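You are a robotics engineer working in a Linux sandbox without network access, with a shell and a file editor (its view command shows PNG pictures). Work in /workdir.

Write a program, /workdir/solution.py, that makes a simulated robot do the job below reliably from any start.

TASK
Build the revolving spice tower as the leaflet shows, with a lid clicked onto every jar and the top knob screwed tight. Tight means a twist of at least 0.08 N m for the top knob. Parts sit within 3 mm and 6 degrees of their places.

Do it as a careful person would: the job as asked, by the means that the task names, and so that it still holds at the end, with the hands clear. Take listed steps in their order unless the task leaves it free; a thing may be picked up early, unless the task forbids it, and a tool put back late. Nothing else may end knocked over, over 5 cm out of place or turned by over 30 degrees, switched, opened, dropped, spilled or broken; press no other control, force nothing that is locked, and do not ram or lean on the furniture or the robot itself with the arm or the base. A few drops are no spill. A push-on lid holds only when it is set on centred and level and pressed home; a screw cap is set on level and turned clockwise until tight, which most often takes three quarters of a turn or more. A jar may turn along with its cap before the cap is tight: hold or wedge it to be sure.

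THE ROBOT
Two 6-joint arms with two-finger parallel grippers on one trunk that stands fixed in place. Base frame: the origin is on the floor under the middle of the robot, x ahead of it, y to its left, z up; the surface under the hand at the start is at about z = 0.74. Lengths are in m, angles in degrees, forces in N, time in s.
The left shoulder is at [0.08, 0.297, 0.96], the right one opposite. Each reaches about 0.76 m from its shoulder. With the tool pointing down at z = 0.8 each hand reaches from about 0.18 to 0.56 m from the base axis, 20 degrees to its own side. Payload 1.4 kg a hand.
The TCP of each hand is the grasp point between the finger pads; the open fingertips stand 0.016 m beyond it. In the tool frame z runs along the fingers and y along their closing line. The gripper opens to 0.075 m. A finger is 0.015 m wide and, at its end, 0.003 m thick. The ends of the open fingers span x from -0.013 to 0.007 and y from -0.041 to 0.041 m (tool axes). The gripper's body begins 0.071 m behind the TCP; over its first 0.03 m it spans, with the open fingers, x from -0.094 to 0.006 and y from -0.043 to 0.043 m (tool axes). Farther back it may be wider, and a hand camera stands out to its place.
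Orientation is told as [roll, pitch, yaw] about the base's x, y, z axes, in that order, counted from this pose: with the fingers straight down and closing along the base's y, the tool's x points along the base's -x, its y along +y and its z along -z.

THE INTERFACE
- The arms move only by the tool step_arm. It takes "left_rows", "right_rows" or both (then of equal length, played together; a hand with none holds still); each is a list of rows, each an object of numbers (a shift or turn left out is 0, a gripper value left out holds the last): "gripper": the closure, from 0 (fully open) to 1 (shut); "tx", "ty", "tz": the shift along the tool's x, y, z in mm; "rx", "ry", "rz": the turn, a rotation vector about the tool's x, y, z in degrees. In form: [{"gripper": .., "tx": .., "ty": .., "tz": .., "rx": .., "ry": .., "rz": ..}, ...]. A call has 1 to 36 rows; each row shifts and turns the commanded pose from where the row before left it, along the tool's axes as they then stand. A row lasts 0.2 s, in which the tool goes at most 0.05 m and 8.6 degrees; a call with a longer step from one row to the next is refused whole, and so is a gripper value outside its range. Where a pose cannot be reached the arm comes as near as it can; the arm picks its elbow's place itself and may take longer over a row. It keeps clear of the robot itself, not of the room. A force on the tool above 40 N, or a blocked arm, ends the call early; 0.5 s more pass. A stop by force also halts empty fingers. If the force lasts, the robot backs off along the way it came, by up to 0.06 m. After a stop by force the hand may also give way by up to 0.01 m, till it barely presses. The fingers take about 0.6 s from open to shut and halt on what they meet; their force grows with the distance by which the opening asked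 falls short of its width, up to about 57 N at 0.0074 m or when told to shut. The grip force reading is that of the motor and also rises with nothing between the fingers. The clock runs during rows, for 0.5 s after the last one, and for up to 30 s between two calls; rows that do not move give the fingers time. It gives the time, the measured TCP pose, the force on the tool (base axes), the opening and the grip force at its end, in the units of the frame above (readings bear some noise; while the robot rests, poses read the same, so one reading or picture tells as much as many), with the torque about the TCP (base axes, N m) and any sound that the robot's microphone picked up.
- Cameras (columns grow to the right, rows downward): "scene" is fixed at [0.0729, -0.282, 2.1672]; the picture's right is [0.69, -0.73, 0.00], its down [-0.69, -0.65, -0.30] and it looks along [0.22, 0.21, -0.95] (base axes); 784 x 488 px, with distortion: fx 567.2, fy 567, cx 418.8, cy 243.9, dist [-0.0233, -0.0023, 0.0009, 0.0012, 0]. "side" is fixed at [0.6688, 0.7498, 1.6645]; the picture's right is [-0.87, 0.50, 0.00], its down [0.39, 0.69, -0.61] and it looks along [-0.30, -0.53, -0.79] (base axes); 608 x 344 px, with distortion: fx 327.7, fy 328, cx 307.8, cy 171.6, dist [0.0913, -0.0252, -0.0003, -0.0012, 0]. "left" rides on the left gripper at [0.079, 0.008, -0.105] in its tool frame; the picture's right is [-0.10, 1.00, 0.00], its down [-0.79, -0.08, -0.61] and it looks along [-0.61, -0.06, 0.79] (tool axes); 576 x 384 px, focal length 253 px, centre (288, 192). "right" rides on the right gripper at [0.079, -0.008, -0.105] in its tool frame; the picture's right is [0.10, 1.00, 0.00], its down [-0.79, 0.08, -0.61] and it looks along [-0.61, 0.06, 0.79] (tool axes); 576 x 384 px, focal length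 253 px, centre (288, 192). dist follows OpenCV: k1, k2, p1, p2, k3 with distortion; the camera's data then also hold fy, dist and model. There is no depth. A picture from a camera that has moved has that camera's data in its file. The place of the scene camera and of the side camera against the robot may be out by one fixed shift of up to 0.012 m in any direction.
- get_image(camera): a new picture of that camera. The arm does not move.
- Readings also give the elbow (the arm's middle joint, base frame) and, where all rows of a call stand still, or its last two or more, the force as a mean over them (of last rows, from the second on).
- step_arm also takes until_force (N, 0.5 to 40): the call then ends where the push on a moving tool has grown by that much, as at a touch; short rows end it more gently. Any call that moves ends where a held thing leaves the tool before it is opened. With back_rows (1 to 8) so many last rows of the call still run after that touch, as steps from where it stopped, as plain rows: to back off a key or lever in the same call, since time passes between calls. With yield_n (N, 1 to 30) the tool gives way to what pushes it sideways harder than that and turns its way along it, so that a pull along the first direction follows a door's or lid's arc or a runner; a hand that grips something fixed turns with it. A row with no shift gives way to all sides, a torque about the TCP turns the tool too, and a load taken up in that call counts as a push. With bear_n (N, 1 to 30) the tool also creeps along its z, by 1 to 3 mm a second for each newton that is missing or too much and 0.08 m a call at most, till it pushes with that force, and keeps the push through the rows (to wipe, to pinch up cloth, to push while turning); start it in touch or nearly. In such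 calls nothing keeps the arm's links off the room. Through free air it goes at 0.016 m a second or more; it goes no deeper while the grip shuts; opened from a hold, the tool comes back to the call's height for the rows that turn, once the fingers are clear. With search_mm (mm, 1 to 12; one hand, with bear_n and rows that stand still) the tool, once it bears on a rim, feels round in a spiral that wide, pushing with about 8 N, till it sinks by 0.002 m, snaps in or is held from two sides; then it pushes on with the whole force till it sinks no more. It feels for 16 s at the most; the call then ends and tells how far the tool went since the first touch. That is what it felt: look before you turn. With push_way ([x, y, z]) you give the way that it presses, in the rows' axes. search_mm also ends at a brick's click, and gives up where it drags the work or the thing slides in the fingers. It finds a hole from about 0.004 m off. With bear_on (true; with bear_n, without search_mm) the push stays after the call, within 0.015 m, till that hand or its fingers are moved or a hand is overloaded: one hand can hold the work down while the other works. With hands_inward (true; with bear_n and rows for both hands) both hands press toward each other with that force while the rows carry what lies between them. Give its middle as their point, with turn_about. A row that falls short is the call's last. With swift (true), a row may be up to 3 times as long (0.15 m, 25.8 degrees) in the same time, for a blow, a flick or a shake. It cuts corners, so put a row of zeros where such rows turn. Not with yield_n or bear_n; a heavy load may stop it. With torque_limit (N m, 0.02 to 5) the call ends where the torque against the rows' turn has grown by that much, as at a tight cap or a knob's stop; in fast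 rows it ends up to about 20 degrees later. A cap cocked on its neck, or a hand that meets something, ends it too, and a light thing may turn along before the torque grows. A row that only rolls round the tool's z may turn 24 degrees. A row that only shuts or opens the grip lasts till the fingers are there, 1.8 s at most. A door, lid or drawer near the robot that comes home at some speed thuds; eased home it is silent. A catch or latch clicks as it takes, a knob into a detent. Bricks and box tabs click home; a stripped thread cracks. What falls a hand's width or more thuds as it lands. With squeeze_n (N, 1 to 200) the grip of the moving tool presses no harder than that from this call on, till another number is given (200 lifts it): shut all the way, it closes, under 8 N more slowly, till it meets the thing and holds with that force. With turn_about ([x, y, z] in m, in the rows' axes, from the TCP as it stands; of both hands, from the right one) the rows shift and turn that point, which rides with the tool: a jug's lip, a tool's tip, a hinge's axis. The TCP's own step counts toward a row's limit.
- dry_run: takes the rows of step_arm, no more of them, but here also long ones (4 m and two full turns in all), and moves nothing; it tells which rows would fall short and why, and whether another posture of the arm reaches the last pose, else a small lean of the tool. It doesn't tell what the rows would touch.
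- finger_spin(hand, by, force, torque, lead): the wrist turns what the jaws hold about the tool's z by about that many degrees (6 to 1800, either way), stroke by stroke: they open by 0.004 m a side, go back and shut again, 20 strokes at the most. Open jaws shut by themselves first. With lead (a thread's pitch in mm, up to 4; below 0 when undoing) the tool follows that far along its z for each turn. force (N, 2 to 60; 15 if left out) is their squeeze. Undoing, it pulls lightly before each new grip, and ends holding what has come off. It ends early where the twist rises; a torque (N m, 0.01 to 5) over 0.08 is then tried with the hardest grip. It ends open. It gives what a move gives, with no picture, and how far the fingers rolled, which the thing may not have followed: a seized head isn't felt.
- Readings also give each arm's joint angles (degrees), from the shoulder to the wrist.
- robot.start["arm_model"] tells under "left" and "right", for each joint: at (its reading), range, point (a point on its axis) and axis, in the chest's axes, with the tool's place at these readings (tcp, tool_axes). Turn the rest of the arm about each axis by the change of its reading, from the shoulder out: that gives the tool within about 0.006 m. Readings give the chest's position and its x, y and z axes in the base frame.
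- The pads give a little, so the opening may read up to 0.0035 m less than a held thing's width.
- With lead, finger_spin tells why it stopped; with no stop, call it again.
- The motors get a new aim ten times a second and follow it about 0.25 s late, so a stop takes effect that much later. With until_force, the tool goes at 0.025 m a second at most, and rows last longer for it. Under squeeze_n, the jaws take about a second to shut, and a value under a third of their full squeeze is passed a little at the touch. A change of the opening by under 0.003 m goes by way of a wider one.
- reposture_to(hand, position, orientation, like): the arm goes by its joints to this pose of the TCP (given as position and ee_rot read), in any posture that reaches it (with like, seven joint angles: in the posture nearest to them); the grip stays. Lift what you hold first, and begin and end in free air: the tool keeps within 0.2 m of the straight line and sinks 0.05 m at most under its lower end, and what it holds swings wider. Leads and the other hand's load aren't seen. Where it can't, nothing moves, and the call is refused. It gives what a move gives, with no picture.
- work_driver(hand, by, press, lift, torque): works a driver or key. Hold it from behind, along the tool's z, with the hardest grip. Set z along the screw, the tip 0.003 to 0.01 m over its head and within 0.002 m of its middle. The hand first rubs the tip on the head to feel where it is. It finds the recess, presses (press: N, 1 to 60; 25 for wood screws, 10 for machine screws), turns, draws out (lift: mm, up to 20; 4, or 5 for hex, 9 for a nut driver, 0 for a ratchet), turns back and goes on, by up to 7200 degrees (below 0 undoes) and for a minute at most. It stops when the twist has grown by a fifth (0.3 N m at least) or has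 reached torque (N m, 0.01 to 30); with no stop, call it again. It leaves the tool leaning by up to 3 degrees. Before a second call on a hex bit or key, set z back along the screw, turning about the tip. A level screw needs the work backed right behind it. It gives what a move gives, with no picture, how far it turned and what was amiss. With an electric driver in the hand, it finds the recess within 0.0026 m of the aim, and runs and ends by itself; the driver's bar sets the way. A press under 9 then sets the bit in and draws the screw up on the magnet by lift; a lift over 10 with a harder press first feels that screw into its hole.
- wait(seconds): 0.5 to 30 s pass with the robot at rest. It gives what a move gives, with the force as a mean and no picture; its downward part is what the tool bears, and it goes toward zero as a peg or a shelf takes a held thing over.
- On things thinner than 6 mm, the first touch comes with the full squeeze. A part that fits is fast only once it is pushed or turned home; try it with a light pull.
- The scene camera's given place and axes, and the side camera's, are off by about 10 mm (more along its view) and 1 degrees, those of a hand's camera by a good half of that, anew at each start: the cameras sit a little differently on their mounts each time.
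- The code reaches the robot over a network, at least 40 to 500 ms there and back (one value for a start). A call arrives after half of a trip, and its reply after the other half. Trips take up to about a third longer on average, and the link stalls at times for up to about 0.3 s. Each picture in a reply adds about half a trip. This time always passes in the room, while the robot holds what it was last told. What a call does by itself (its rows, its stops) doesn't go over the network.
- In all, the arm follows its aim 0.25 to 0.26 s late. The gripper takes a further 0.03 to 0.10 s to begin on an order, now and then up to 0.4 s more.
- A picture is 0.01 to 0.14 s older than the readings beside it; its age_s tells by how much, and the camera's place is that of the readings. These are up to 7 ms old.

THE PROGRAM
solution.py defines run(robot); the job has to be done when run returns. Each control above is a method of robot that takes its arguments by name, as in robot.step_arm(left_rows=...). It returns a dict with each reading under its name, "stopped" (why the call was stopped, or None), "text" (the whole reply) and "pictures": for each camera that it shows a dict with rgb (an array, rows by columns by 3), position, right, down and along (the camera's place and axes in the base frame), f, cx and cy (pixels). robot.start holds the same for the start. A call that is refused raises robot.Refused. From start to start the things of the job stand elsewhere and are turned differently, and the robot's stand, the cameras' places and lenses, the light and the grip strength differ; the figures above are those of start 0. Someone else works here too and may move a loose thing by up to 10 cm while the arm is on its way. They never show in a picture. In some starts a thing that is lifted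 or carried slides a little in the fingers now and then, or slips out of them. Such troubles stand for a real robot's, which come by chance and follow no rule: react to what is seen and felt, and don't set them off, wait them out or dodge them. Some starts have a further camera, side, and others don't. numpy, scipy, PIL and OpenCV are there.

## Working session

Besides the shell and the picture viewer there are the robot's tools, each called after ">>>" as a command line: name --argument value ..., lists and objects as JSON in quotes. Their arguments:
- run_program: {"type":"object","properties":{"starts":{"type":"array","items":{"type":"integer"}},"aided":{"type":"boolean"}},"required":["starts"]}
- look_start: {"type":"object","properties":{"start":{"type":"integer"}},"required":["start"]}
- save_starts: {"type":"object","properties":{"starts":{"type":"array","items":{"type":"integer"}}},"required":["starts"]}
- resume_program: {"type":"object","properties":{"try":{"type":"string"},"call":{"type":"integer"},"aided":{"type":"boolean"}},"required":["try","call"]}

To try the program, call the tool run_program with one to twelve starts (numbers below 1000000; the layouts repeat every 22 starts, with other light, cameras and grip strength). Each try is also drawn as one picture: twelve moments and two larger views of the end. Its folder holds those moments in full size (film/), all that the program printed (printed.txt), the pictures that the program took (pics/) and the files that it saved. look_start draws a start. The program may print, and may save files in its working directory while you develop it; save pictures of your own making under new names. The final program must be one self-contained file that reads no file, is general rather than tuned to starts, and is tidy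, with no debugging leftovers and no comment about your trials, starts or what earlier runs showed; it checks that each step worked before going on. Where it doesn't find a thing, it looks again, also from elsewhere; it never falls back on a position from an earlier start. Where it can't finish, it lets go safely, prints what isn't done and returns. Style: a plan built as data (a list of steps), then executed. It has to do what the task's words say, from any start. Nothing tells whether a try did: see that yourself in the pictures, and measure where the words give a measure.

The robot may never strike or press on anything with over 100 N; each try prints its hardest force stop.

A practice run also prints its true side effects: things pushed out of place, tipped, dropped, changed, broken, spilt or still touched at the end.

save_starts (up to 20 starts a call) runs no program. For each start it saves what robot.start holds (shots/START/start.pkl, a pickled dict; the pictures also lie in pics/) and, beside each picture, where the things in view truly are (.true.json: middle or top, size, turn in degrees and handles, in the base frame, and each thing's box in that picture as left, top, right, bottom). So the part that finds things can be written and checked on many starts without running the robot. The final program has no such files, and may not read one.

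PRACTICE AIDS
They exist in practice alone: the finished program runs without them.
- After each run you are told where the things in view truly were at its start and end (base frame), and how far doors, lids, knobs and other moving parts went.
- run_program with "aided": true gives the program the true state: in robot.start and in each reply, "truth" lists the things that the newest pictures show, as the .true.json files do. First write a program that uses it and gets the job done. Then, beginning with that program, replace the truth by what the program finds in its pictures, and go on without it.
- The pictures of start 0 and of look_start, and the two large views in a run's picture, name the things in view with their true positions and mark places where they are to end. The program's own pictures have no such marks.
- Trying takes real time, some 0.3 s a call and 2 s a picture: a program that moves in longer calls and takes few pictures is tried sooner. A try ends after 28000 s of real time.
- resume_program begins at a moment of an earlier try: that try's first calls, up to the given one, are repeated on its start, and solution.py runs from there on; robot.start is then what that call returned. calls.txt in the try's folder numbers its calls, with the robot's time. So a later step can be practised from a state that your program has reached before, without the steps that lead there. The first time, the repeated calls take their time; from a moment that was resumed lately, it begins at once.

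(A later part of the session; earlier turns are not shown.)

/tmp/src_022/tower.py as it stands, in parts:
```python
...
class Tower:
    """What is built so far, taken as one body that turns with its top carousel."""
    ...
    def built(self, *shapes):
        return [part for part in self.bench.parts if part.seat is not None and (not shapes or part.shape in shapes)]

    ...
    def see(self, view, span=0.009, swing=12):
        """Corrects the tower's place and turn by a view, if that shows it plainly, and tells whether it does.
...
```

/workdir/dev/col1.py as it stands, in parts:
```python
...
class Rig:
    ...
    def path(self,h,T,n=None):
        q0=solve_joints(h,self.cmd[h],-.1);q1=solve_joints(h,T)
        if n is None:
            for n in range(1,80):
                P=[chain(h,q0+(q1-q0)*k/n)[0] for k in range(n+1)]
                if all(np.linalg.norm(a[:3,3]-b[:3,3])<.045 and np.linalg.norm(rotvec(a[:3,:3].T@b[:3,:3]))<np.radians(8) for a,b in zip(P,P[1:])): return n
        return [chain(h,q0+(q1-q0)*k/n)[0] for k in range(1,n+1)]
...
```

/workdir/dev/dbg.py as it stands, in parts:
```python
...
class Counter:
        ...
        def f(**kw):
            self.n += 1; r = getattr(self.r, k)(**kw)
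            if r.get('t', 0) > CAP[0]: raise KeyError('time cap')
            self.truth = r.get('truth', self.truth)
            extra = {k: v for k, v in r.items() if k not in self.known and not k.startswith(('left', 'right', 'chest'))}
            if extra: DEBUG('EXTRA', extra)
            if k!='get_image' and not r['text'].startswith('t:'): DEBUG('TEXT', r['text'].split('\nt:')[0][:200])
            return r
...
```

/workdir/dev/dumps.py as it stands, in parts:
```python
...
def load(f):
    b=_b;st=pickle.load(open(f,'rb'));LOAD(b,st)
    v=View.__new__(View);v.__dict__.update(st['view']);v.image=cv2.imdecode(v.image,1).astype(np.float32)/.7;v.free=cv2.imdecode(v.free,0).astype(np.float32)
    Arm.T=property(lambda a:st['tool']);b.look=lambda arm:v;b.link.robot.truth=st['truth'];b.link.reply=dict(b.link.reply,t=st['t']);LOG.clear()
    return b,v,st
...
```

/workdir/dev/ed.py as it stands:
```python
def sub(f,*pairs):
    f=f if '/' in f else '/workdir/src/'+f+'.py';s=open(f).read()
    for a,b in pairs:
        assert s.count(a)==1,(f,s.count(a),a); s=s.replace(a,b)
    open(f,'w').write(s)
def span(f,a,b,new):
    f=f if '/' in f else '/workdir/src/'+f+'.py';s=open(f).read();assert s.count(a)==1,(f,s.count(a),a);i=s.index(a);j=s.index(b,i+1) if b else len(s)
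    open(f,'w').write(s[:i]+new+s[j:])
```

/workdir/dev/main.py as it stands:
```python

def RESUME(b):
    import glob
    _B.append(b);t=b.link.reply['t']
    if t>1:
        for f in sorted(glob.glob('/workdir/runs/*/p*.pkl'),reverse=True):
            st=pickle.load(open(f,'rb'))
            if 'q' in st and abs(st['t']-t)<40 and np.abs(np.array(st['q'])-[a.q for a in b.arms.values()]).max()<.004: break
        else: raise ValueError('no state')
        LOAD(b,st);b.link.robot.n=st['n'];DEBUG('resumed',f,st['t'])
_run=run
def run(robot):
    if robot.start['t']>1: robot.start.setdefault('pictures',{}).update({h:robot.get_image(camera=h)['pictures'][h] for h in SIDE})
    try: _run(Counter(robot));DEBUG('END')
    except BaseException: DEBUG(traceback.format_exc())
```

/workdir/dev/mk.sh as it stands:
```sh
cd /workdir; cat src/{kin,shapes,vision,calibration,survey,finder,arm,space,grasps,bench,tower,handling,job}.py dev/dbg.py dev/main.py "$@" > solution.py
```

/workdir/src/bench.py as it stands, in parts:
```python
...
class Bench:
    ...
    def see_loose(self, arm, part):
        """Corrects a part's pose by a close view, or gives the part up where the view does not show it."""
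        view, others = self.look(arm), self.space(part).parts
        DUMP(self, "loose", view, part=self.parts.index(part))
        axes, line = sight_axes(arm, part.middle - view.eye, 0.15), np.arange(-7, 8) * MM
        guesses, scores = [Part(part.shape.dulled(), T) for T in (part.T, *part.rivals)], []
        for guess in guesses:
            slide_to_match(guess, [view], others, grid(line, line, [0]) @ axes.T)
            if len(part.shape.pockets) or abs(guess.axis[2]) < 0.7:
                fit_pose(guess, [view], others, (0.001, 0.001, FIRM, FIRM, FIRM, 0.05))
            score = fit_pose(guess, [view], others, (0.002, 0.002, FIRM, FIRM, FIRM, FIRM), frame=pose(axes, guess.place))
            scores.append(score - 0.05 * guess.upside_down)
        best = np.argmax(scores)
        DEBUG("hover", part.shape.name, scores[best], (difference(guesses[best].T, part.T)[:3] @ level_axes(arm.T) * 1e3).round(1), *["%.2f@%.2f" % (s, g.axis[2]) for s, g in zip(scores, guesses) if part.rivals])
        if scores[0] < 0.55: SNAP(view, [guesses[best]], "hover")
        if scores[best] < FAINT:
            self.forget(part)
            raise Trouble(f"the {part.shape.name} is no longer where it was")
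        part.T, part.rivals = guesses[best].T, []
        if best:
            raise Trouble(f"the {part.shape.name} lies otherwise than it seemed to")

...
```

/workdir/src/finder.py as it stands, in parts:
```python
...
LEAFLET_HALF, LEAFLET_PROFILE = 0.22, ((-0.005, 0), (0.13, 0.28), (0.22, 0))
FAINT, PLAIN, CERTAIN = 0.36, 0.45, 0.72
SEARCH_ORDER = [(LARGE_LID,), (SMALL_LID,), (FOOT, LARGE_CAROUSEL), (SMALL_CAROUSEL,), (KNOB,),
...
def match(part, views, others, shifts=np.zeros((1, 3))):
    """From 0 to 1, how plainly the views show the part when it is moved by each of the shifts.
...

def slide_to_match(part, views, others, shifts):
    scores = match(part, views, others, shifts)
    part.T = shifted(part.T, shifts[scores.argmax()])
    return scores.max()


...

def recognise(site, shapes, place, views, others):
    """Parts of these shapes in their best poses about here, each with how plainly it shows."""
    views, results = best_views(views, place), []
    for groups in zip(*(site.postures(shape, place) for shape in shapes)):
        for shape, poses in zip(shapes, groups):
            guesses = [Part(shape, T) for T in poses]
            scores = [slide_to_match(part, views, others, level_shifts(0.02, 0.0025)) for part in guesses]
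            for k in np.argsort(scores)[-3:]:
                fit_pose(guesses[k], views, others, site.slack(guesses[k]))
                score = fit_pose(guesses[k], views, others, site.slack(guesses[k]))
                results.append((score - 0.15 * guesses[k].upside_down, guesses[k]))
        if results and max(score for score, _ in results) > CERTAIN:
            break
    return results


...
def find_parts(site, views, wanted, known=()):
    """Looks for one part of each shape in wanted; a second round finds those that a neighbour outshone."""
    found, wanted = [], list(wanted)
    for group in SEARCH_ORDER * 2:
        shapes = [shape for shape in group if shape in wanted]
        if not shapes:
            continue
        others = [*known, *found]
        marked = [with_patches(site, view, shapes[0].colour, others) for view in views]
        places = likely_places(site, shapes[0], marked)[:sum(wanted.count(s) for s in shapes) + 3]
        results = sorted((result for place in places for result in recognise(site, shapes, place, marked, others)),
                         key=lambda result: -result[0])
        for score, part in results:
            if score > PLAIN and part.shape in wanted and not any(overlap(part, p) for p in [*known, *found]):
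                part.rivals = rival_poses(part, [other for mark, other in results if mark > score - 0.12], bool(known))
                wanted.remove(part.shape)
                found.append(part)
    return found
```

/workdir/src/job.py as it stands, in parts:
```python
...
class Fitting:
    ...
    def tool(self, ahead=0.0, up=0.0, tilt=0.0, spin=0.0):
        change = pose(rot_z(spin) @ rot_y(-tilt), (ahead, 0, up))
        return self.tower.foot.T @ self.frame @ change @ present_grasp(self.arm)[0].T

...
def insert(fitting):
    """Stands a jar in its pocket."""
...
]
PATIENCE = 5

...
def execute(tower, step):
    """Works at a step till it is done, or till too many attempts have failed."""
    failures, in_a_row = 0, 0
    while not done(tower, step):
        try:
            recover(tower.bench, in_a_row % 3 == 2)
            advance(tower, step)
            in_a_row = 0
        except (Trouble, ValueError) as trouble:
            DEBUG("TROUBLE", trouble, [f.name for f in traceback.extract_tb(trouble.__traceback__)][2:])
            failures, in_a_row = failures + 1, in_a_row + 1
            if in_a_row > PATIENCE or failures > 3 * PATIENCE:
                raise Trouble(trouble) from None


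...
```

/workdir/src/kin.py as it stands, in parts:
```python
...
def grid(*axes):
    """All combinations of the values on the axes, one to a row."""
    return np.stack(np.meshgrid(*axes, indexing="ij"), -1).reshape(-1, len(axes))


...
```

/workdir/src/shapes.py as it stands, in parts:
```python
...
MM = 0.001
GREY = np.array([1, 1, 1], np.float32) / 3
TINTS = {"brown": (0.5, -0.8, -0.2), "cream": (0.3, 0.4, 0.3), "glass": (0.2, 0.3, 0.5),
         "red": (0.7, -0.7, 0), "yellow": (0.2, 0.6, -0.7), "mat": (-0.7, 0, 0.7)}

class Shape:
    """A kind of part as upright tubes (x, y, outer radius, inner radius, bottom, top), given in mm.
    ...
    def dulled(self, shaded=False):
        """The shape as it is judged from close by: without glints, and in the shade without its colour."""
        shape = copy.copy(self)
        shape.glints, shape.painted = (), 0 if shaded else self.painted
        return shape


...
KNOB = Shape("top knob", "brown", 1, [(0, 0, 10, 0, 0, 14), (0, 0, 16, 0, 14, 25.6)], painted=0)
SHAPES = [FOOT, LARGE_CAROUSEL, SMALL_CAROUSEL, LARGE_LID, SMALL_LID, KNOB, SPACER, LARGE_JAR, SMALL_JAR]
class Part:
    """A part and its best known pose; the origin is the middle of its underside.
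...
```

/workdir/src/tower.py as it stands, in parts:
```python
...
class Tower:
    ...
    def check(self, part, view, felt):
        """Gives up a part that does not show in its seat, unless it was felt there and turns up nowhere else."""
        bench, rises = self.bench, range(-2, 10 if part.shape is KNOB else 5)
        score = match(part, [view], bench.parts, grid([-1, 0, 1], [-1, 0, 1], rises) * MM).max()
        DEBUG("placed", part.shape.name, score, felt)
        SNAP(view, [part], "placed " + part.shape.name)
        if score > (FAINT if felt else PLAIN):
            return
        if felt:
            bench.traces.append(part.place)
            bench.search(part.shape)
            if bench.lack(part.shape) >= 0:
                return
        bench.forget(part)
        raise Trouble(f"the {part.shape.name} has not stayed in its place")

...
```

```bash
cd /workdir; cat src/vision.py; grep -n "KNOB" src/*.py; cat dev/dumps.py; cat dev/fake.py | head -80
```

```text
# ---------------------------------------------------------------- pictures

GLINT, CREASE, RIM, PALE_RIM = range(4)
WOOD = np.array([170, 130, 82], np.float32)
EITHER_WAY = np.array([[0.33, 1.0], [0.34, 0.0], [0.33, -1.0]], np.float32)


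def sample(image, uv):
    """Bilinear samples of an image at an array of pixel places."""
    count = np.size(uv) // 2
    places = np.zeros(((count // 256 + 1) * 256, 2), np.float32)
    places[:count] = np.reshape(uv, (-1, 2))
    out = cv2.remap(image, places.clip(-1e4, 1e4).reshape(-1, 256, 2), None, cv2.INTER_LINEAR,
                    borderMode=cv2.BORDER_REPLICATE)
    return out.reshape((-1,) + image.shape[2:])[:count].reshape(np.shape(uv)[:-1] + image.shape[2:])


def ramp(value, low, high):
    return np.clip((value - low) / (high - low), 0, 1)


def wood_gains(images):
    """The gains that give the table's wood its usual colour in a camera's images."""
    pixels = np.vstack([image[::4, ::4].reshape(-1, 3) for image in images])
    red, green, blue = pixels.T
    wood = (red > 1.5 * blue) & (green > 1.15 * blue) & (red > green) & (red > 60)
    return WOOD / np.median(pixels[wood], 0) if wood.sum() > 200 else np.ones(3, np.float32)


def warmth(image):
    return (image[..., 0] - image[..., 2]) / (image[..., 0] + image[..., 2] + 8)


def colour_share(image, colour):
    """From 0 to 1, how surely each pixel is red, brown or yellow; glare changes little in it."""
    red, green, blue = np.moveaxis(image, -1, 0)
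    if colour == "yellow":
        return ramp(green - 1.3 * blue, 34, 52) * (red > green)
    redness = red - 1.8 * green + 0.8 * blue
    vivid = np.maximum(ramp(redness, 52, 78), ramp(redness / (green + 15), 0.9, 1.3))
    return vivid if colour == "red" else ramp(redness / np.minimum(green + 20, 100), 0.08, 0.16) * (1 - vivid)


class View:
    """A picture with the best known pose T of its camera."""

    def __init__(self, camera, picture, gains=1):
        self.camera = camera
        self.image = cv2.GaussianBlur(np.asarray(picture["rgb"], np.float32), (0, 0), 0.6) * gains
        axes = np.array([picture["right"], picture["down"], picture["along"]], float).T
        self.T = self.given = pose(rot(rotvec(axes)), picture["position"])
        self.f = np.array([picture["f"], picture.get("fy", picture["f"])], float)
        self.centre = np.array([picture["cx"], picture["cy"]]) - 0.5
        self.dist = np.asarray(picture["dist"], float) if picture.get("dist") is not None else None
        self.free = np.zeros(self.image.shape[:2], np.float32)
        self.free[3:-3, 3:-3] = 1
        self.patches = None

    @property
    def eye(self):
        return self.T[:3, 3]

    def distort(self, xy):
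        if self.dist is None:
            return xy
        k1, k2, p1, p2, k3 = self.dist
        x, y = xy[..., 0], xy[..., 1]
        r2 = np.minimum(x * x + y * y, 2.0)
        scale = 1 + r2 * (k1 + r2 * (k2 + r2 * k3))
        return np.stack([x * scale + 2 * p1 * x * y + p2 * (r2 + 2 * x * x),
                         y * scale + 2 * p2 * x * y + p1 * (r2 + 2 * y * y)], -1)

    def project(self, points):
        p = (np.asarray(points) - self.eye) @ self.T[:3, :3]
        return self.distort(p[..., :2] / np.maximum(p[..., 2:], 1e-3)) * self.f + self.centre

    def rays(self, uv):
        seen = (np.asarray(uv, float) - self.centre) / self.f
        xy = seen
        for _ in range(5):
            xy = xy + seen - self.distort(xy)
        return unit(np.concatenate([xy, np.ones_like(xy[..., :1])], -1) @ self.T[:3, :3].T)

    def on_plane(self, uv, z):
        ray = self.rays(uv)
        return self.eye + ray * (z - self.eye[2]) / np.minimum(ray[..., 2:], -1e-3)

    def shows(self, uv):
        return sample(self.free, uv) > 0.99

    def cover(self, corners):
        """Marks what lies behind the hull of these points as not shown."""
        hull = cv2.convexHull(self.project(corners).clip(-1e4, 1e4).round().astype(np.int32))
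        cv2.fillConvexPoly(self.free, hull, 0)
        cv2.polylines(self.free, [hull], True, 0, 5)

    def normals(self, points, tangents):
        """Pixel places of edge points, and the normals to the left of their tangents."""
        uv = self.project(points)
        along = unit(self.project(points + 1e-5 * tangents) - uv)
        return uv, np.stack([along[..., 1], -along[..., 0]], -1)

    def slopes(self, points, normals):
        """How many pixels an edge moves along its normal for a metre along each base axis."""
        uv = self.project(points)
        return np.stack([((self.project(points + 1e-6 * e) - uv) * normals).sum(-1) for e in np.eye(3)], -1) * 1e6


def hidden(shape, T, points, eye, pad=-0.0003):
    """Which of the points the part hides from the eye."""
    back = inverse(T)
    p = apply(back, points)[:, None, :]
    d = apply(back, eye) - p
    x, y, outer, inner, bottom, top = shape.tubes.T
    rise = np.where(np.abs(d[..., 2]) < 1e-9, 1e-9, d[..., 2])
    ta, tb = (bottom - pad - p[..., 2]) / rise, (top + pad - p[..., 2]) / rise
    t0, t1 = np.maximum(np.minimum(ta, tb), 0), np.minimum(np.maximum(ta, tb), 1)
    px, py, dx, dy = p[..., 0] - x, p[..., 1] - y, d[..., 0], d[..., 1]
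    nearest = np.clip(-(px * dx + py * dy) / (dx * dx + dy * dy + 1e-12), t0, t1)
    r0, r1, least = (np.hypot(px + t * dx, py + t * dy) for t in (t0, t1, nearest))
    return ((t0 < t1) & (least < outer + pad) & (np.maximum(r0, r1) > inner - pad)).any(1)


def outline(shape, T, view, spacing=3.0):
    """The part's visible edges: points and tangents in its own frame, and the kind of each.

    On the silhouette (RIM, or PALE_RIM where the part has no telling colour) View.normals point outward.
    """
    eye = apply(inverse(T), view.eye)
    step = spacing * np.linalg.norm(eye - UP * shape.height / 2) / view.f[0]
    points, tangents, tags = [], [], []

    def circle(x, y, radius, z, tag):
        a = np.linspace(0, 2 * np.pi, int(np.clip(2 * np.pi * radius / step, 12, 120)), endpoint=False)
        points.append(np.stack([x + radius * np.cos(a), y + radius * np.sin(a), z + 0 * a], 1))
        tangents.append(np.stack([-np.sin(a), np.cos(a), 0 * a], 1))
        tags.append(np.full(len(a), tag))

    glinting = len(shape.glints) > 0 and T[2, 2] > 0.8 and unit(eye - UP * shape.height)[2] > 0.3
    for k, (x, y, outer, inner, bottom, top) in enumerate(shape.tubes):
        for j, (radius, z) in enumerate(((outer, top), (outer, bottom), (inner, top), (inner, bottom))):
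            if radius > 0 and not (glinting and z > 0.01):
                circle(x, y, radius, z, 10 * k + j)
        away = math.hypot(eye[0] - x, eye[1] - y)
        if away > outer:
            count = int((top - bottom) * away / math.hypot(away, eye[2] - top) / step)
            z = bottom + (top - bottom) * (np.arange(count) + 0.5) / max(count, 1)
            for side in (-1, 1):
                a = math.atan2(eye[1] - y, eye[0] - x) + side * math.acos(outer / away)
                points.append(np.stack([x + outer * math.cos(a) + 0 * z, y + outer * math.sin(a) + 0 * z, z], 1))
                tangents.append(np.tile(UP, (count, 1)))
                tags.append(np.full(count, 10 * k + 4))
    for k, (radius, z) in enumerate(shape.glints if glinting else ()):
        circle(0, 0, radius, z, -1 - k)
    points, tangents, tags = np.vstack(points), np.vstack(tangents), np.concatenate(tags)
    keep = ~hidden(shape, np.eye(4), points + np.outer(tags < 0, UP * MM), eye)
    points, tangents, tags = points[keep], tangents[keep], tags[keep]
    aside = unit(np.cross(tangents, points - eye)) * step / spacing
    left, right = (hidden(shape, np.eye(4), eye + 3 * (points + s * aside - eye), eye, 0) for s in (1, -1))
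    tangents[left & ~right] *= -1
    kinds = np.select([tags < 0, left == right, points[:, 2] < shape.painted], [GLINT, CREASE, RIM], PALE_RIM)
    keep = (kinds != CREASE) | (shape.colour != "glass")
    return points[keep], tangents[keep], kinds[keep]


def edge_contrast(view, uv, normals, kinds, tint):
    """How plainly the picture shows each edge at these pixel places, in grey levels."""
    contrast = np.zeros(uv.shape[:-1], np.float32)
    glint = kinds == GLINT
    at, across = uv[..., ~glint, :], normals[~glint]
    drop = sample(view.image, at - across) - sample(view.image, at + across)
    either = drop @ EITHER_WAY
    contrast[..., ~glint] = np.where(kinds[~glint] == RIM, drop @ tint, np.hypot(either[..., 0], either[..., 1]))
    if glint.any():
        at, across = uv[..., glint, :], 2.2 * normals[glint]
        inner, middle, outer = (sample(view.image, at + k * across) @ tint for k in (-1, 0, 1))
        contrast[..., glint] = 1.5 * (middle - (inner + outer) / 2 - 0.3 * np.abs(inner - outer))
    return contrast


def find_edges(view, uv, normals, kinds, tint, reach):
    """The offset along each normal to the likeliest edge, and that edge's contrast."""
    offsets = np.arange(-reach, reach + 0.01, 0.5)
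    contrast = edge_contrast(view, uv + offsets[:, None, None] * normals, normals, kinds, tint).T
    middle = contrast[:, 1:-1]
    peaks = (middle >= contrast[:, :-2]) & (middle > contrast[:, 2:])
    liking = np.sqrt(np.maximum(middle, 0)) * peaks * np.exp(-(offsets[1:-1] / reach) ** 2)
    rows, best = np.arange(len(uv)), liking.argmax(1) + 1
    a, b, c = (contrast[rows, best + k] for k in (-1, 0, 1))
    offset = offsets[best] + 0.25 * np.clip((a - c) / np.minimum(a - 2 * b + c, -1e-6), -1, 1)
    return offset, np.where(liking.max(1) > 0, b, 0)
src/finder.py:6:SEARCH_ORDER = [(LARGE_LID,), (SMALL_LID,), (FOOT, LARGE_CAROUSEL), (SMALL_CAROUSEL,), (KNOB,),
src/grasps.py:20:    KNOB: [(0, 11, 32, 0), (0, 16, 32, 1), (0, -2.2, 32, 0)],
src/job.py:176:    place, options = shifted(knob.T, UP * 0.002), [grasp for grasp in grasps(KNOB) if grasp.cost < 1]
src/job.py:253:    Step("screw the top knob tight", KNOB, [(0, pose(rot_z(-FIRST_TURN))), *over_rod(KNOB)], start_thread, tighten),
src/shapes.py:51:KNOB = Shape("top knob", "brown", 1, [(0, 0, 10, 0, 0, 14), (0, 0, 16, 0, 14, 25.6)], painted=0)
src/shapes.py:52:SHAPES = [FOOT, LARGE_CAROUSEL, SMALL_CAROUSEL, LARGE_LID, SMALL_LID, KNOB, SPACER, LARGE_JAR, SMALL_JAR]
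src/tower.py:6:ROD_SEATS = {LARGE_CAROUSEL: 0.018, SPACER: 0.048, SMALL_CAROUSEL: 0.103, KNOB: ROD_SHOULDER}
src/tower.py:120:        bench, rises = self.bench, range(-2, 10 if part.shape is KNOB else 5)
import sys,glob;sys.path.insert(0,'/workdir/dev')
from fake import *
import fake
fake.DUMPING=False
LOG=[];fake.DEBUG=lambda *a:LOG.append(a)
_b=Bench(Counter(Fake()));fake._B[:]=[_b]
def load(f):
    b=_b;st=pickle.load(open(f,'rb'));LOAD(b,st)
    v=View.__new__(View);v.__dict__.update(st['view']);v.image=cv2.imdecode(v.image,1).astype(np.float32)/.7;v.free=cv2.imdecode(v.free,0).astype(np.float32)
    Arm.T=property(lambda a:st['tool']);b.look=lambda arm:v;b.link.robot.truth=st['truth'];b.link.reply=dict(b.link.reply,t=st['t']);LOG.clear()
    return b,v,st
def draw(view,parts,box=(200,90,400,290),sc=2,cols=((0,255,0),(255,0,255),(0,200,255))):
    o=cv2.resize(view.image.clip(0,255).astype(np.uint8),None,fx=sc,fy=sc,interpolation=cv2.INTER_CUBIC)
    for group,c in zip(parts,cols):
        for p in group if isinstance(group,list) else [group]:
            for w in view.project(apply(p.T,outline(p.shape,p.T,view,4)[0])):
                w=np.clip((w+.5)*sc-.5,-9999,9999);cv2.circle(o,(int(w[0]*16),int(w[1]*16)),12,c,-1,cv2.LINE_AA,4)
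    return o[int(box[1]*sc):int(box[3]*sc),int(box[0]*sc):int(box[2]*sc)]
# runs solution.py offline against a perfect kinematic robot with recorded pictures: catches slips of the pen
import sys,pickle,os;sys.path[:0]=['/workdir/dev'];os.makedirs('/tmp/fk',exist_ok=True);os.chdir('/tmp/fk');open('log.txt','w')
exec(compile(open('/workdir/solution.py').read(),'/workdir/solution.py','exec'))
class Fake:
    class Refused(Exception): pass
    def __init__(s):
        s.d=pickle.load(open('/workdir/runs/005_start22/data.pkl','rb'));s.start=s.d['start'];s.T={h:read_pose(s.start,h) for h in SIDE};s.g={h:.075 for h in SIDE};s.t=0;s.k=0
    def rep(s):
        r=dict(t=s.t,stopped=None,text='t:')
        for h,T in s.T.items():
            r[h+'_position']=T[:3,3];r[h+'_ee_rot']=Rotation.from_matrix(T[:3,:3]@rot_y(math.pi)).as_euler('xyz',degrees=True);r[h+'_joint angles']=np.insert(np.degrees(solve_joints(h,T,-1)),2,0)
            r[h+'_finger_gap']=s.g[h];r[h+'_finger_force']=0;r[h+'_force']=[0,0,0];r[h+'_moment']=[0,0,.4*(getattr(s,'n18',0)>16)]
        return r
    def step_arm(s,left_rows=(),right_rows=(),**k):
        for h,rows in(('left',left_rows),('right',right_rows)):
            for w in rows:
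                v=np.array([w.get(k,0) for k in('tx','ty','tz','rx','ry','rz')],float);assert np.linalg.norm(v[:3])<=50 and np.linalg.norm(v[3:])<=8.6,v
                s.T[h]=s.T[h]@pose(rot(np.radians(v[3:])),v[:3]/1e3);s.t+=.2
                if 'gripper' in w:s.g[h]=.075*(1-w['gripper']) or .031*(k.get('squeeze_n') in(18,4));s.n18=getattr(s,'n18',0)+(k.get('squeeze_n')==18)
        s.t+=.8;return s.rep()
    def reposture_to(s,hand,position,orientation,like):
        s.T[hand]=read_pose({hand+'_position':position,hand+'_ee_rot':orientation},hand);return s.rep()
    def get_image(s,camera):
        S=[x for x in s.d['shots'] if x['cam']==camera and x['tag']!='grip'];s.k+=1;return dict(pictures={camera:S[s.k%len(S)]['pic']})
if __name__=='__main__':
    def survey(b):
        import glob
        LOAD(b,pickle.load(open((glob.glob(f'/workdir/runs/{sys.argv[1]}/survey.pkl')+[f'/workdir/runs/{sys.argv[1]}/{(sys.argv[2:] or ["p01"])[0]}.pkl'])[0],'rb')))
        for a in b.arms.values(): b.link.robot.r.T[a.hand]=a.command
        b.link.reply=b.link.robot.r.rep()
    Bench.search=lambda *a:0;Bench.survey=survey;sight=lambda *a:None;match=lambda p,v,o,s=np.zeros((1,3)):.8-np.abs(s).sum(1)
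    Lag.at=lambda s,q,w:np.zeros(6);holds=lambda a:True;SNAP=lambda *a:0;Link.clicked=True;Tower.see=lambda s,*a,**k:True
    Arm.gap=property(lambda a:a.width if a.held else a.link.reply[a.hand+'_finger_gap'])
    np.ptp=lambda a:0;DUMPING=False
    t0=time.time();run(Fake());print(open('log.txt').read(),'real',time.time()-t0)
```

```bash
cd /workdir; sed -n 1,75p src/grasps.py
```

```text
# ---------------------------------------------------------------- choosing grasps

FINGER_END = MM * np.array([(6, 0, 16), (-5, 0, 16), (-9, 0, 12)])
FINGERTIPS = np.vstack([FINGER_END + (0, side, 0) for side in (-0.003, 0.003)])
HAND_CORNERS = MM * np.array([(89, 0, -121, 11), (-94, 43, -64, 0), (-94, -43, -64, 0), (6, 43, -64, 0), (6, -43, -64, 0)])
SPIN_ANGLES = np.radians(np.arange(-180, 180, 7.5))
SPINS = np.array([pose(rot_z(angle)) for angle in SPIN_ANGLES])

# Where the pads may go on each part: how far off its axis, the height of the fingers' lowest point (below zero:
# counted from the top, with the part upside down) and the width, all in mm, and what speaks against it.
GRIPS = {
    LARGE_CAROUSEL: [(46, 5.5, 51.4, 0), (0, 17, 24, 1)],
    SMALL_CAROUSEL: [(0, 34, 24, 0), (0, 45, 24, 0.5)],
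    LARGE_JAR: [(0, 22, 44, 0), (0, 33, 44, 0.5), (0, 39, 44, 2), (0, 47.5, 40, 3), (0, -22, 44, 0)],
    SMALL_JAR: [(0, 18, 36, 0), (0, 26, 36, 0.5), (0, 31, 36, 2), (0, 38.5, 32, 3), (0, -16, 36, 0)],
    LARGE_LID: [(0, 2.2, 46, 0), (4, 2.2, 46, 3), (0, -2.2, 46, 0)],
    SMALL_LID: [(0, 2.2, 38, 0), (4, 2.2, 38, 3), (0, -2.2, 38, 0)],
    SPACER: [(0, 20, 22, 0), (0, 30, 22, 0), (0, 36, 22, 0.3), (0, 42, 22, 1.5), (2, 20, 22, 2)],
    KNOB: [(0, 11, 32, 0), (0, 16, 32, 1), (0, -2.2, 32, 0)],
}


# A way to hold a part: T is the tool's pose in the part's frame.
Grasp = collections.namedtuple("Grasp", "T width cost", defaults=[0.0, 0.0])


def headed(T):
    """A tool pose in a part's frame, spun about the part's axis till the fingers head along x."""
    return pose(level_axes(T).T) @ T


@functools.cache
def grasps(shape):
    found, part = [], Part(shape, np.eye(4))
    for (off, lowest, width, cost), lean in itertools.product(GRIPS[shape], np.radians(np.arange(-88, 89, 4))):
        R = tool_pose((0, 0, 0), 0, lean)[:3, :3]
        T = pose(R, (-off * MM - (R @ PAD)[0], 0, abs(lowest) * MM - (FINGER_END @ R[2]).min()))
        if lowest < 0:
            T = shape.flip @ T
        balls = moved_balls(T, hand_balls("left", (width + 10) * MM))
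        if (distance_to(part, balls[:, :3]) - balls[:, 3]).min() > 0.001:
            found.append(Grasp(headed(T), width * MM, cost + abs(lean) / 2))
    return found


def touches(points=FINGERTIPS):
    """The ways to set the lowest of these points of the tool on a spot, as grasps of nothing."""
    angles = np.radians(grid([*range(0, 60, 5), *range(60, 73, 2)], range(-90, 91, 15)))
    turns = [rot_y(math.pi - lean) @ rot_z(roll) for lean, roll in angles]
    return [Grasp(pose(R, -R @ points[points @ R[2] < (points @ R[2]).min() + 0.0003].mean(0))) for R in turns]


def hooks(shape, points):
    """The ways to lay the tool across the rim of a part's top so that its end dips behind, where x points."""
    dips = [(heading, shape.radius * rot_z(heading / 2)[:, 0] + rot_z(heading) @ (0.008, 0, -0.003))
            for heading in np.radians(np.arange(-75, 76, 15))]
    return [Grasp(pose(rot_z(heading), dip) @ tip.T, cost=heading ** 2)
            for tip in touches(points) if tip.T[0, 2] > 0.6 for heading, dip in dips]


def strain(arm, poses):
    """How awkward tool poses are: a swung or rolled wrist, a straight elbow, joints near their ends, mishaps."""
    values = arm.calibration.values
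    q = joint_angles(arm.hand, inverse(arm.calibration.seat(*values)) @ poses)
    left = np.minimum(spare(q), spare(q - values[:6]))
    cost = ((q[..., 4] - math.pi / 2) ** 2 + 0.3 * q[..., 5] ** 2 + ramp(q[..., 2], 1.3, 0.4) ** 2
            + 2 * (ramp(left, 0.35, 0) ** 2).sum(-1))
    for T in arm.mishaps:
        cost = cost + 2 * np.exp(-(((poses - T)[..., :3, :] / (0.3, 0.3, 0.3, 0.04)) ** 2).sum((-1, -2)))
    lowest = poses[..., 2, 3] + (poses[..., 2, :3] @ HAND_CORNERS[:, :3].T - HAND_CORNERS[:, 3]).min(-1)
    return np.where((left.min(-1) > JOINT_MARGIN) & (lowest > TABLE_Z), cost, np.inf)


class Reach:
```

```bash
cd /workdir; grep -n "GREY" src/*.py; cp -r src old/src026; cat > /tmp/e.py <<'EOF'
import sys;sys.path.insert(0,'/workdir/dev')
from ed import *
sub('shapes',('[(0, 0, 10, 0, 0, 14), (0, 0, 16, 0, 14, 25.6)]','[(0, 0, 10, 0, 0, 16), (0, 0, 16.3, 0, 16, 26.6)]'),
 ('"mat": (-0.7, 0, 0.7)}','"mat": (-0.7, 0, 0.7), "dark": -GREY}'))
sub('finder',('def recognise(site, shapes, place, views, others):','def recognise(site, shapes, place, views, others, disturbed):'),
 ('        if results and max(score','        if results and not disturbed and max(score'),
 ('''        results = sorted((result for place in places for result in recognise(site, shapes, place, marked, others)),
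                         key=lambda result: -result[0])
''','''        results = [result for place in places for result in recognise(site, shapes, place, marked, others, bool(known))]
        results.sort(key=lambda result: -result[0])
'''),
 ('def slide_to_match(','''def upturned(part, view):
    """What speaks for a part's being upside down: little, unless it is a lid that shows its dark hollow."""
    if part.shape.colour not in ("red", "yellow"):
        return -0.05
    hollow = Shape("hollow", "dark", 0, [(0, 0, part.shape.radius / MM - 3, 0, 0, 0.1)])
    return match(Part(hollow, part.T), [view], [], grid([-0.7, 0, 0.7], [-0.7, 0, 0.7], [0, 0.7]) * MM).max() - PLAIN


def slide_to_match('''))
sub('bench',('scores.append(score - 0.05 * guess.upside_down)','scores.append(score + (upturned(guess, view) if guess.upside_down else 0))'))
sub('tower',('        if felt:\n','        if felt and score > UNSEEN:\n'))
sub('finder',('FAINT, PLAIN, CERTAIN = 0.36, 0.45, 0.72','UNSEEN, FAINT, PLAIN, CERTAIN = 0.15, 0.36, 0.45, 0.72'))
sub('job',('PATIENCE = 5','PATIENCE = 8'),('failures > 3 * PATIENCE','failures > 2 * PATIENCE'))
EOF
python3 /tmp/e.py; bash dev/mk.sh; grep -h " placed " runs/02[2-5]*/log.txt | awk '{n=$3" "$4; s=$5; if(!(n in m)||s<m[n])m[n]=s; c[n]++} END{for(k in m)print k,m[k],c[k]}'
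```

```text
src/calibration.py:83:        grey, shift = view.image @ GREY, np.zeros(3)
src/calibration.py:94:            offset, contrast = find_edges(view, uv, normals, np.full(len(uv), RIM), -GREY, reach)
src/shapes.py:6:GREY = np.array([1, 1, 1], np.float32) / 3
large jar 0.365 72
red lid 0.867 68
top knob 0.148 16
small jar -0.228 64
spacer tube 0.591 20
large carousel 0.711 24
yellow lid 0.127 63
small carousel 0.648 20
```

```bash
cd /workdir; grep " placed " runs/02[2-5]*/log.txt | awk '$5<0.4'
```

```text
runs/022_start101/log.txt:840 placed small jar 0.238 True
runs/022_start90/log.txt:1145 placed small jar 0.342 True
runs/022_start94/log.txt:1330 placed top knob 0.148 True
runs/022_start95/log.txt:817 placed small jar 0.318 True
runs/024_start141/log.txt:1003 placed small jar 0.269 True
runs/024_start143/log.txt:859 placed small jar 0.384 True
runs/024_start147/log.txt:1002 placed small jar 0.258 True
runs/025_start146/log.txt:1189 placed small jar -0.228 True
runs/025_start146/log.txt:1416 placed yellow lid 0.127 True
runs/025_start150/log.txt:348 placed large jar 0.365 True
runs/025_start152/log.txt:937 placed small jar 0.331 True
runs/025_start153/log.txt:777 placed small jar 0.361 True
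```

```bash
cd /workdir; cat > dev/j12.py <<'EOF'
from dumps import *
import re
for lg in sorted(glob.glob('/workdir/runs/02[2-5]*/log.txt')):
    d=os.path.dirname(lg)
    for l in open(lg):
        m=re.match(r'(\d+) placed (\w+ \w+) (\S+)',l)
        if not m or (float(m[3])>.45 and m[2]!='top knob'): continue
        fs=[f for f in sorted(glob.glob(d+'/d*_tower.pkl')) if int(f[-14:-10])<=int(m[1])]
        if not fs: continue
        b,v,st=load(fs[-1]); tw=Tower(b); tw.see(v)
        ps=tw.built([s for s in SHAPES if s.name==m[2]][0]); tool=st['tool']
        p=min(ps,key=lambda p:np.linalg.norm((p.place-tool[:3,3])[:2]))
        G=grid([-1,0,1],[-1,0,1],range(-2,10 if p.shape is KNOB else 5))*MM
        o=[q for q in b.parts if q is not p]
        print(d[14:],m[1],m[2],m[3],'%.2f %.2f'%(match(p,[v],o,G).max(),match(Part(p.shape.dulled(),p.T),[v],o,G).max()))
EOF
cd dev; python3 j12.py
```

```text
022_start101 840 small jar 0.238 0.24 0.35
022_start90 1145 small jar 0.342 0.34 0.34
022_start90 1590 top knob 0.702 0.79 0.79
022_start93 855 small jar 0.431 0.43 0.43
022_start93 1147 top knob 0.765 0.80 0.80
022_start93 1608 top knob 0.608 0.69 0.69
022_start94 392 large jar 0.416 0.41 0.41
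022_start94 1330 top knob 0.148 0.15 0.15
022_start95 817 small jar 0.318 0.32 0.49
022_start95 1257 top knob 0.619 0.75 0.75
024_start140 734 small jar 0.44 0.44 0.42
024_start140 1089 top knob 0.672 0.75 0.75
024_start141 316 large jar 0.404 0.40 0.56
024_start141 1003 small jar 0.269 0.27 0.38
024_start141 1355 top knob 0.675 0.78 0.78
024_start141 1828 top knob 0.495 0.70 0.70
024_start143 859 small jar 0.384 0.38 0.56
024_start143 913 small jar 0.427 0.43 0.45
024_start143 1242 top knob 0.588 0.65 0.65
024_start144 1276 top knob 0.778 0.83 0.83
024_start147 1002 small jar 0.258 0.26 0.38
024_start147 1247 top knob 0.669 0.75 0.75
024_start148 1213 top knob 0.713 0.73 0.73
025_start146 1189 small jar -0.228 -0.23 0.44
025_start146 1416 yellow lid 0.127 0.13 0.13
025_start149 1339 top knob 0.677 0.73 0.73
025_start150 348 large jar 0.365 0.36 0.36
025_start151 1229 top knob 0.725 0.78 0.78
025_start152 937 small jar 0.331 0.29 0.36
025_start152 1405 top knob 0.747 0.77 0.77
025_start153 777 small jar 0.361 0.36 0.48
025_start153 1159 top knob 0.759 0.79 0.79
```

```bash
cd /workdir; sed -i 's/UNSEEN, FAINT, PLAIN, CERTAIN = 0.15/UNSEEN, FAINT, PLAIN, CERTAIN = 0.05/' src/finder.py; bash dev/mk.sh; grep -B12 -A14 "placed top knob 0.148" runs/022_start94/log.txt | cut -c1-170; ls runs/022_start94/s1330*; python3 dev/fake.py 025_start149 p01 | tail -5
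```

```text
1279 grip 32.0 32.0
1281 held 0.413 [ 0.4  1.  -0. ] 
1286 held 0.413 [ 0.1  0.2 -0.1] 
1286 tower 0.653 [ 0.1 -1.1  0.1 -0. ]
1289 descend [[0.4, -0.1, 0.9]]
1303 knob -1.0 [ 0.5 -0.3 10.5] 5.012
1306 held 0.457 [-0.5 -1.3  0. ] 
1306 tower 0.648 [-0.  -1.2  0.  -0.1]
1310 descend [[0.2, 0.6, -1.6]]
1324 knob -3.0 [-0.8  2.1  8.6] 2.955
1327 EXTRA {'heard': 'thud'}
1330 tower 0.723 [-1.6  0.3 -0.1  0.3]
1330 placed top knob 0.148 True
1348 === saved search1348 call 644
1348 search 4 [('top knob', [0.415, 0.008, 0.749], [-0.0, -0.0, 1.0])] []
1348 FORGET top knob [ 0.54 -0.06  0.92]
1348 TROUBLE the top knob has not stayed in its place ['finish', 'check']
1348 === saved p20_ call 644
1348 plan top knob [0.42 0.01 0.75] [-0. -0.  1.] 2.803 [('right', 36, 36, 36)]
1358 hover top knob 0.225 [-6.8 -0.2 -1.4]
1358 FORGET top knob [0.42 0.01 0.75]
1358 TROUBLE the top knob is no longer where it was ['fetch', 'pick', 'see_loose']
1358 === saved p20_ call 647
1396 === saved search1396 call 666
1396 search 7 [('top knob', [0.413, 0.014, 0.749], [-0.0, 0.0, 1.0])] []
1396 plan top knob [0.41 0.01 0.75] [-0.  0.  1.] 2.804 [('right', 36, 36, 36)]
1406 hover top knob 0.313 [-0.6 -5.1 -0.1]
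runs/022_start94/s1330_placed_top_knob.jpg
1478 twist 0.0
1492 twist 0.0
1507 twist 0.4
1522 END
 real 18.07919716835022
```

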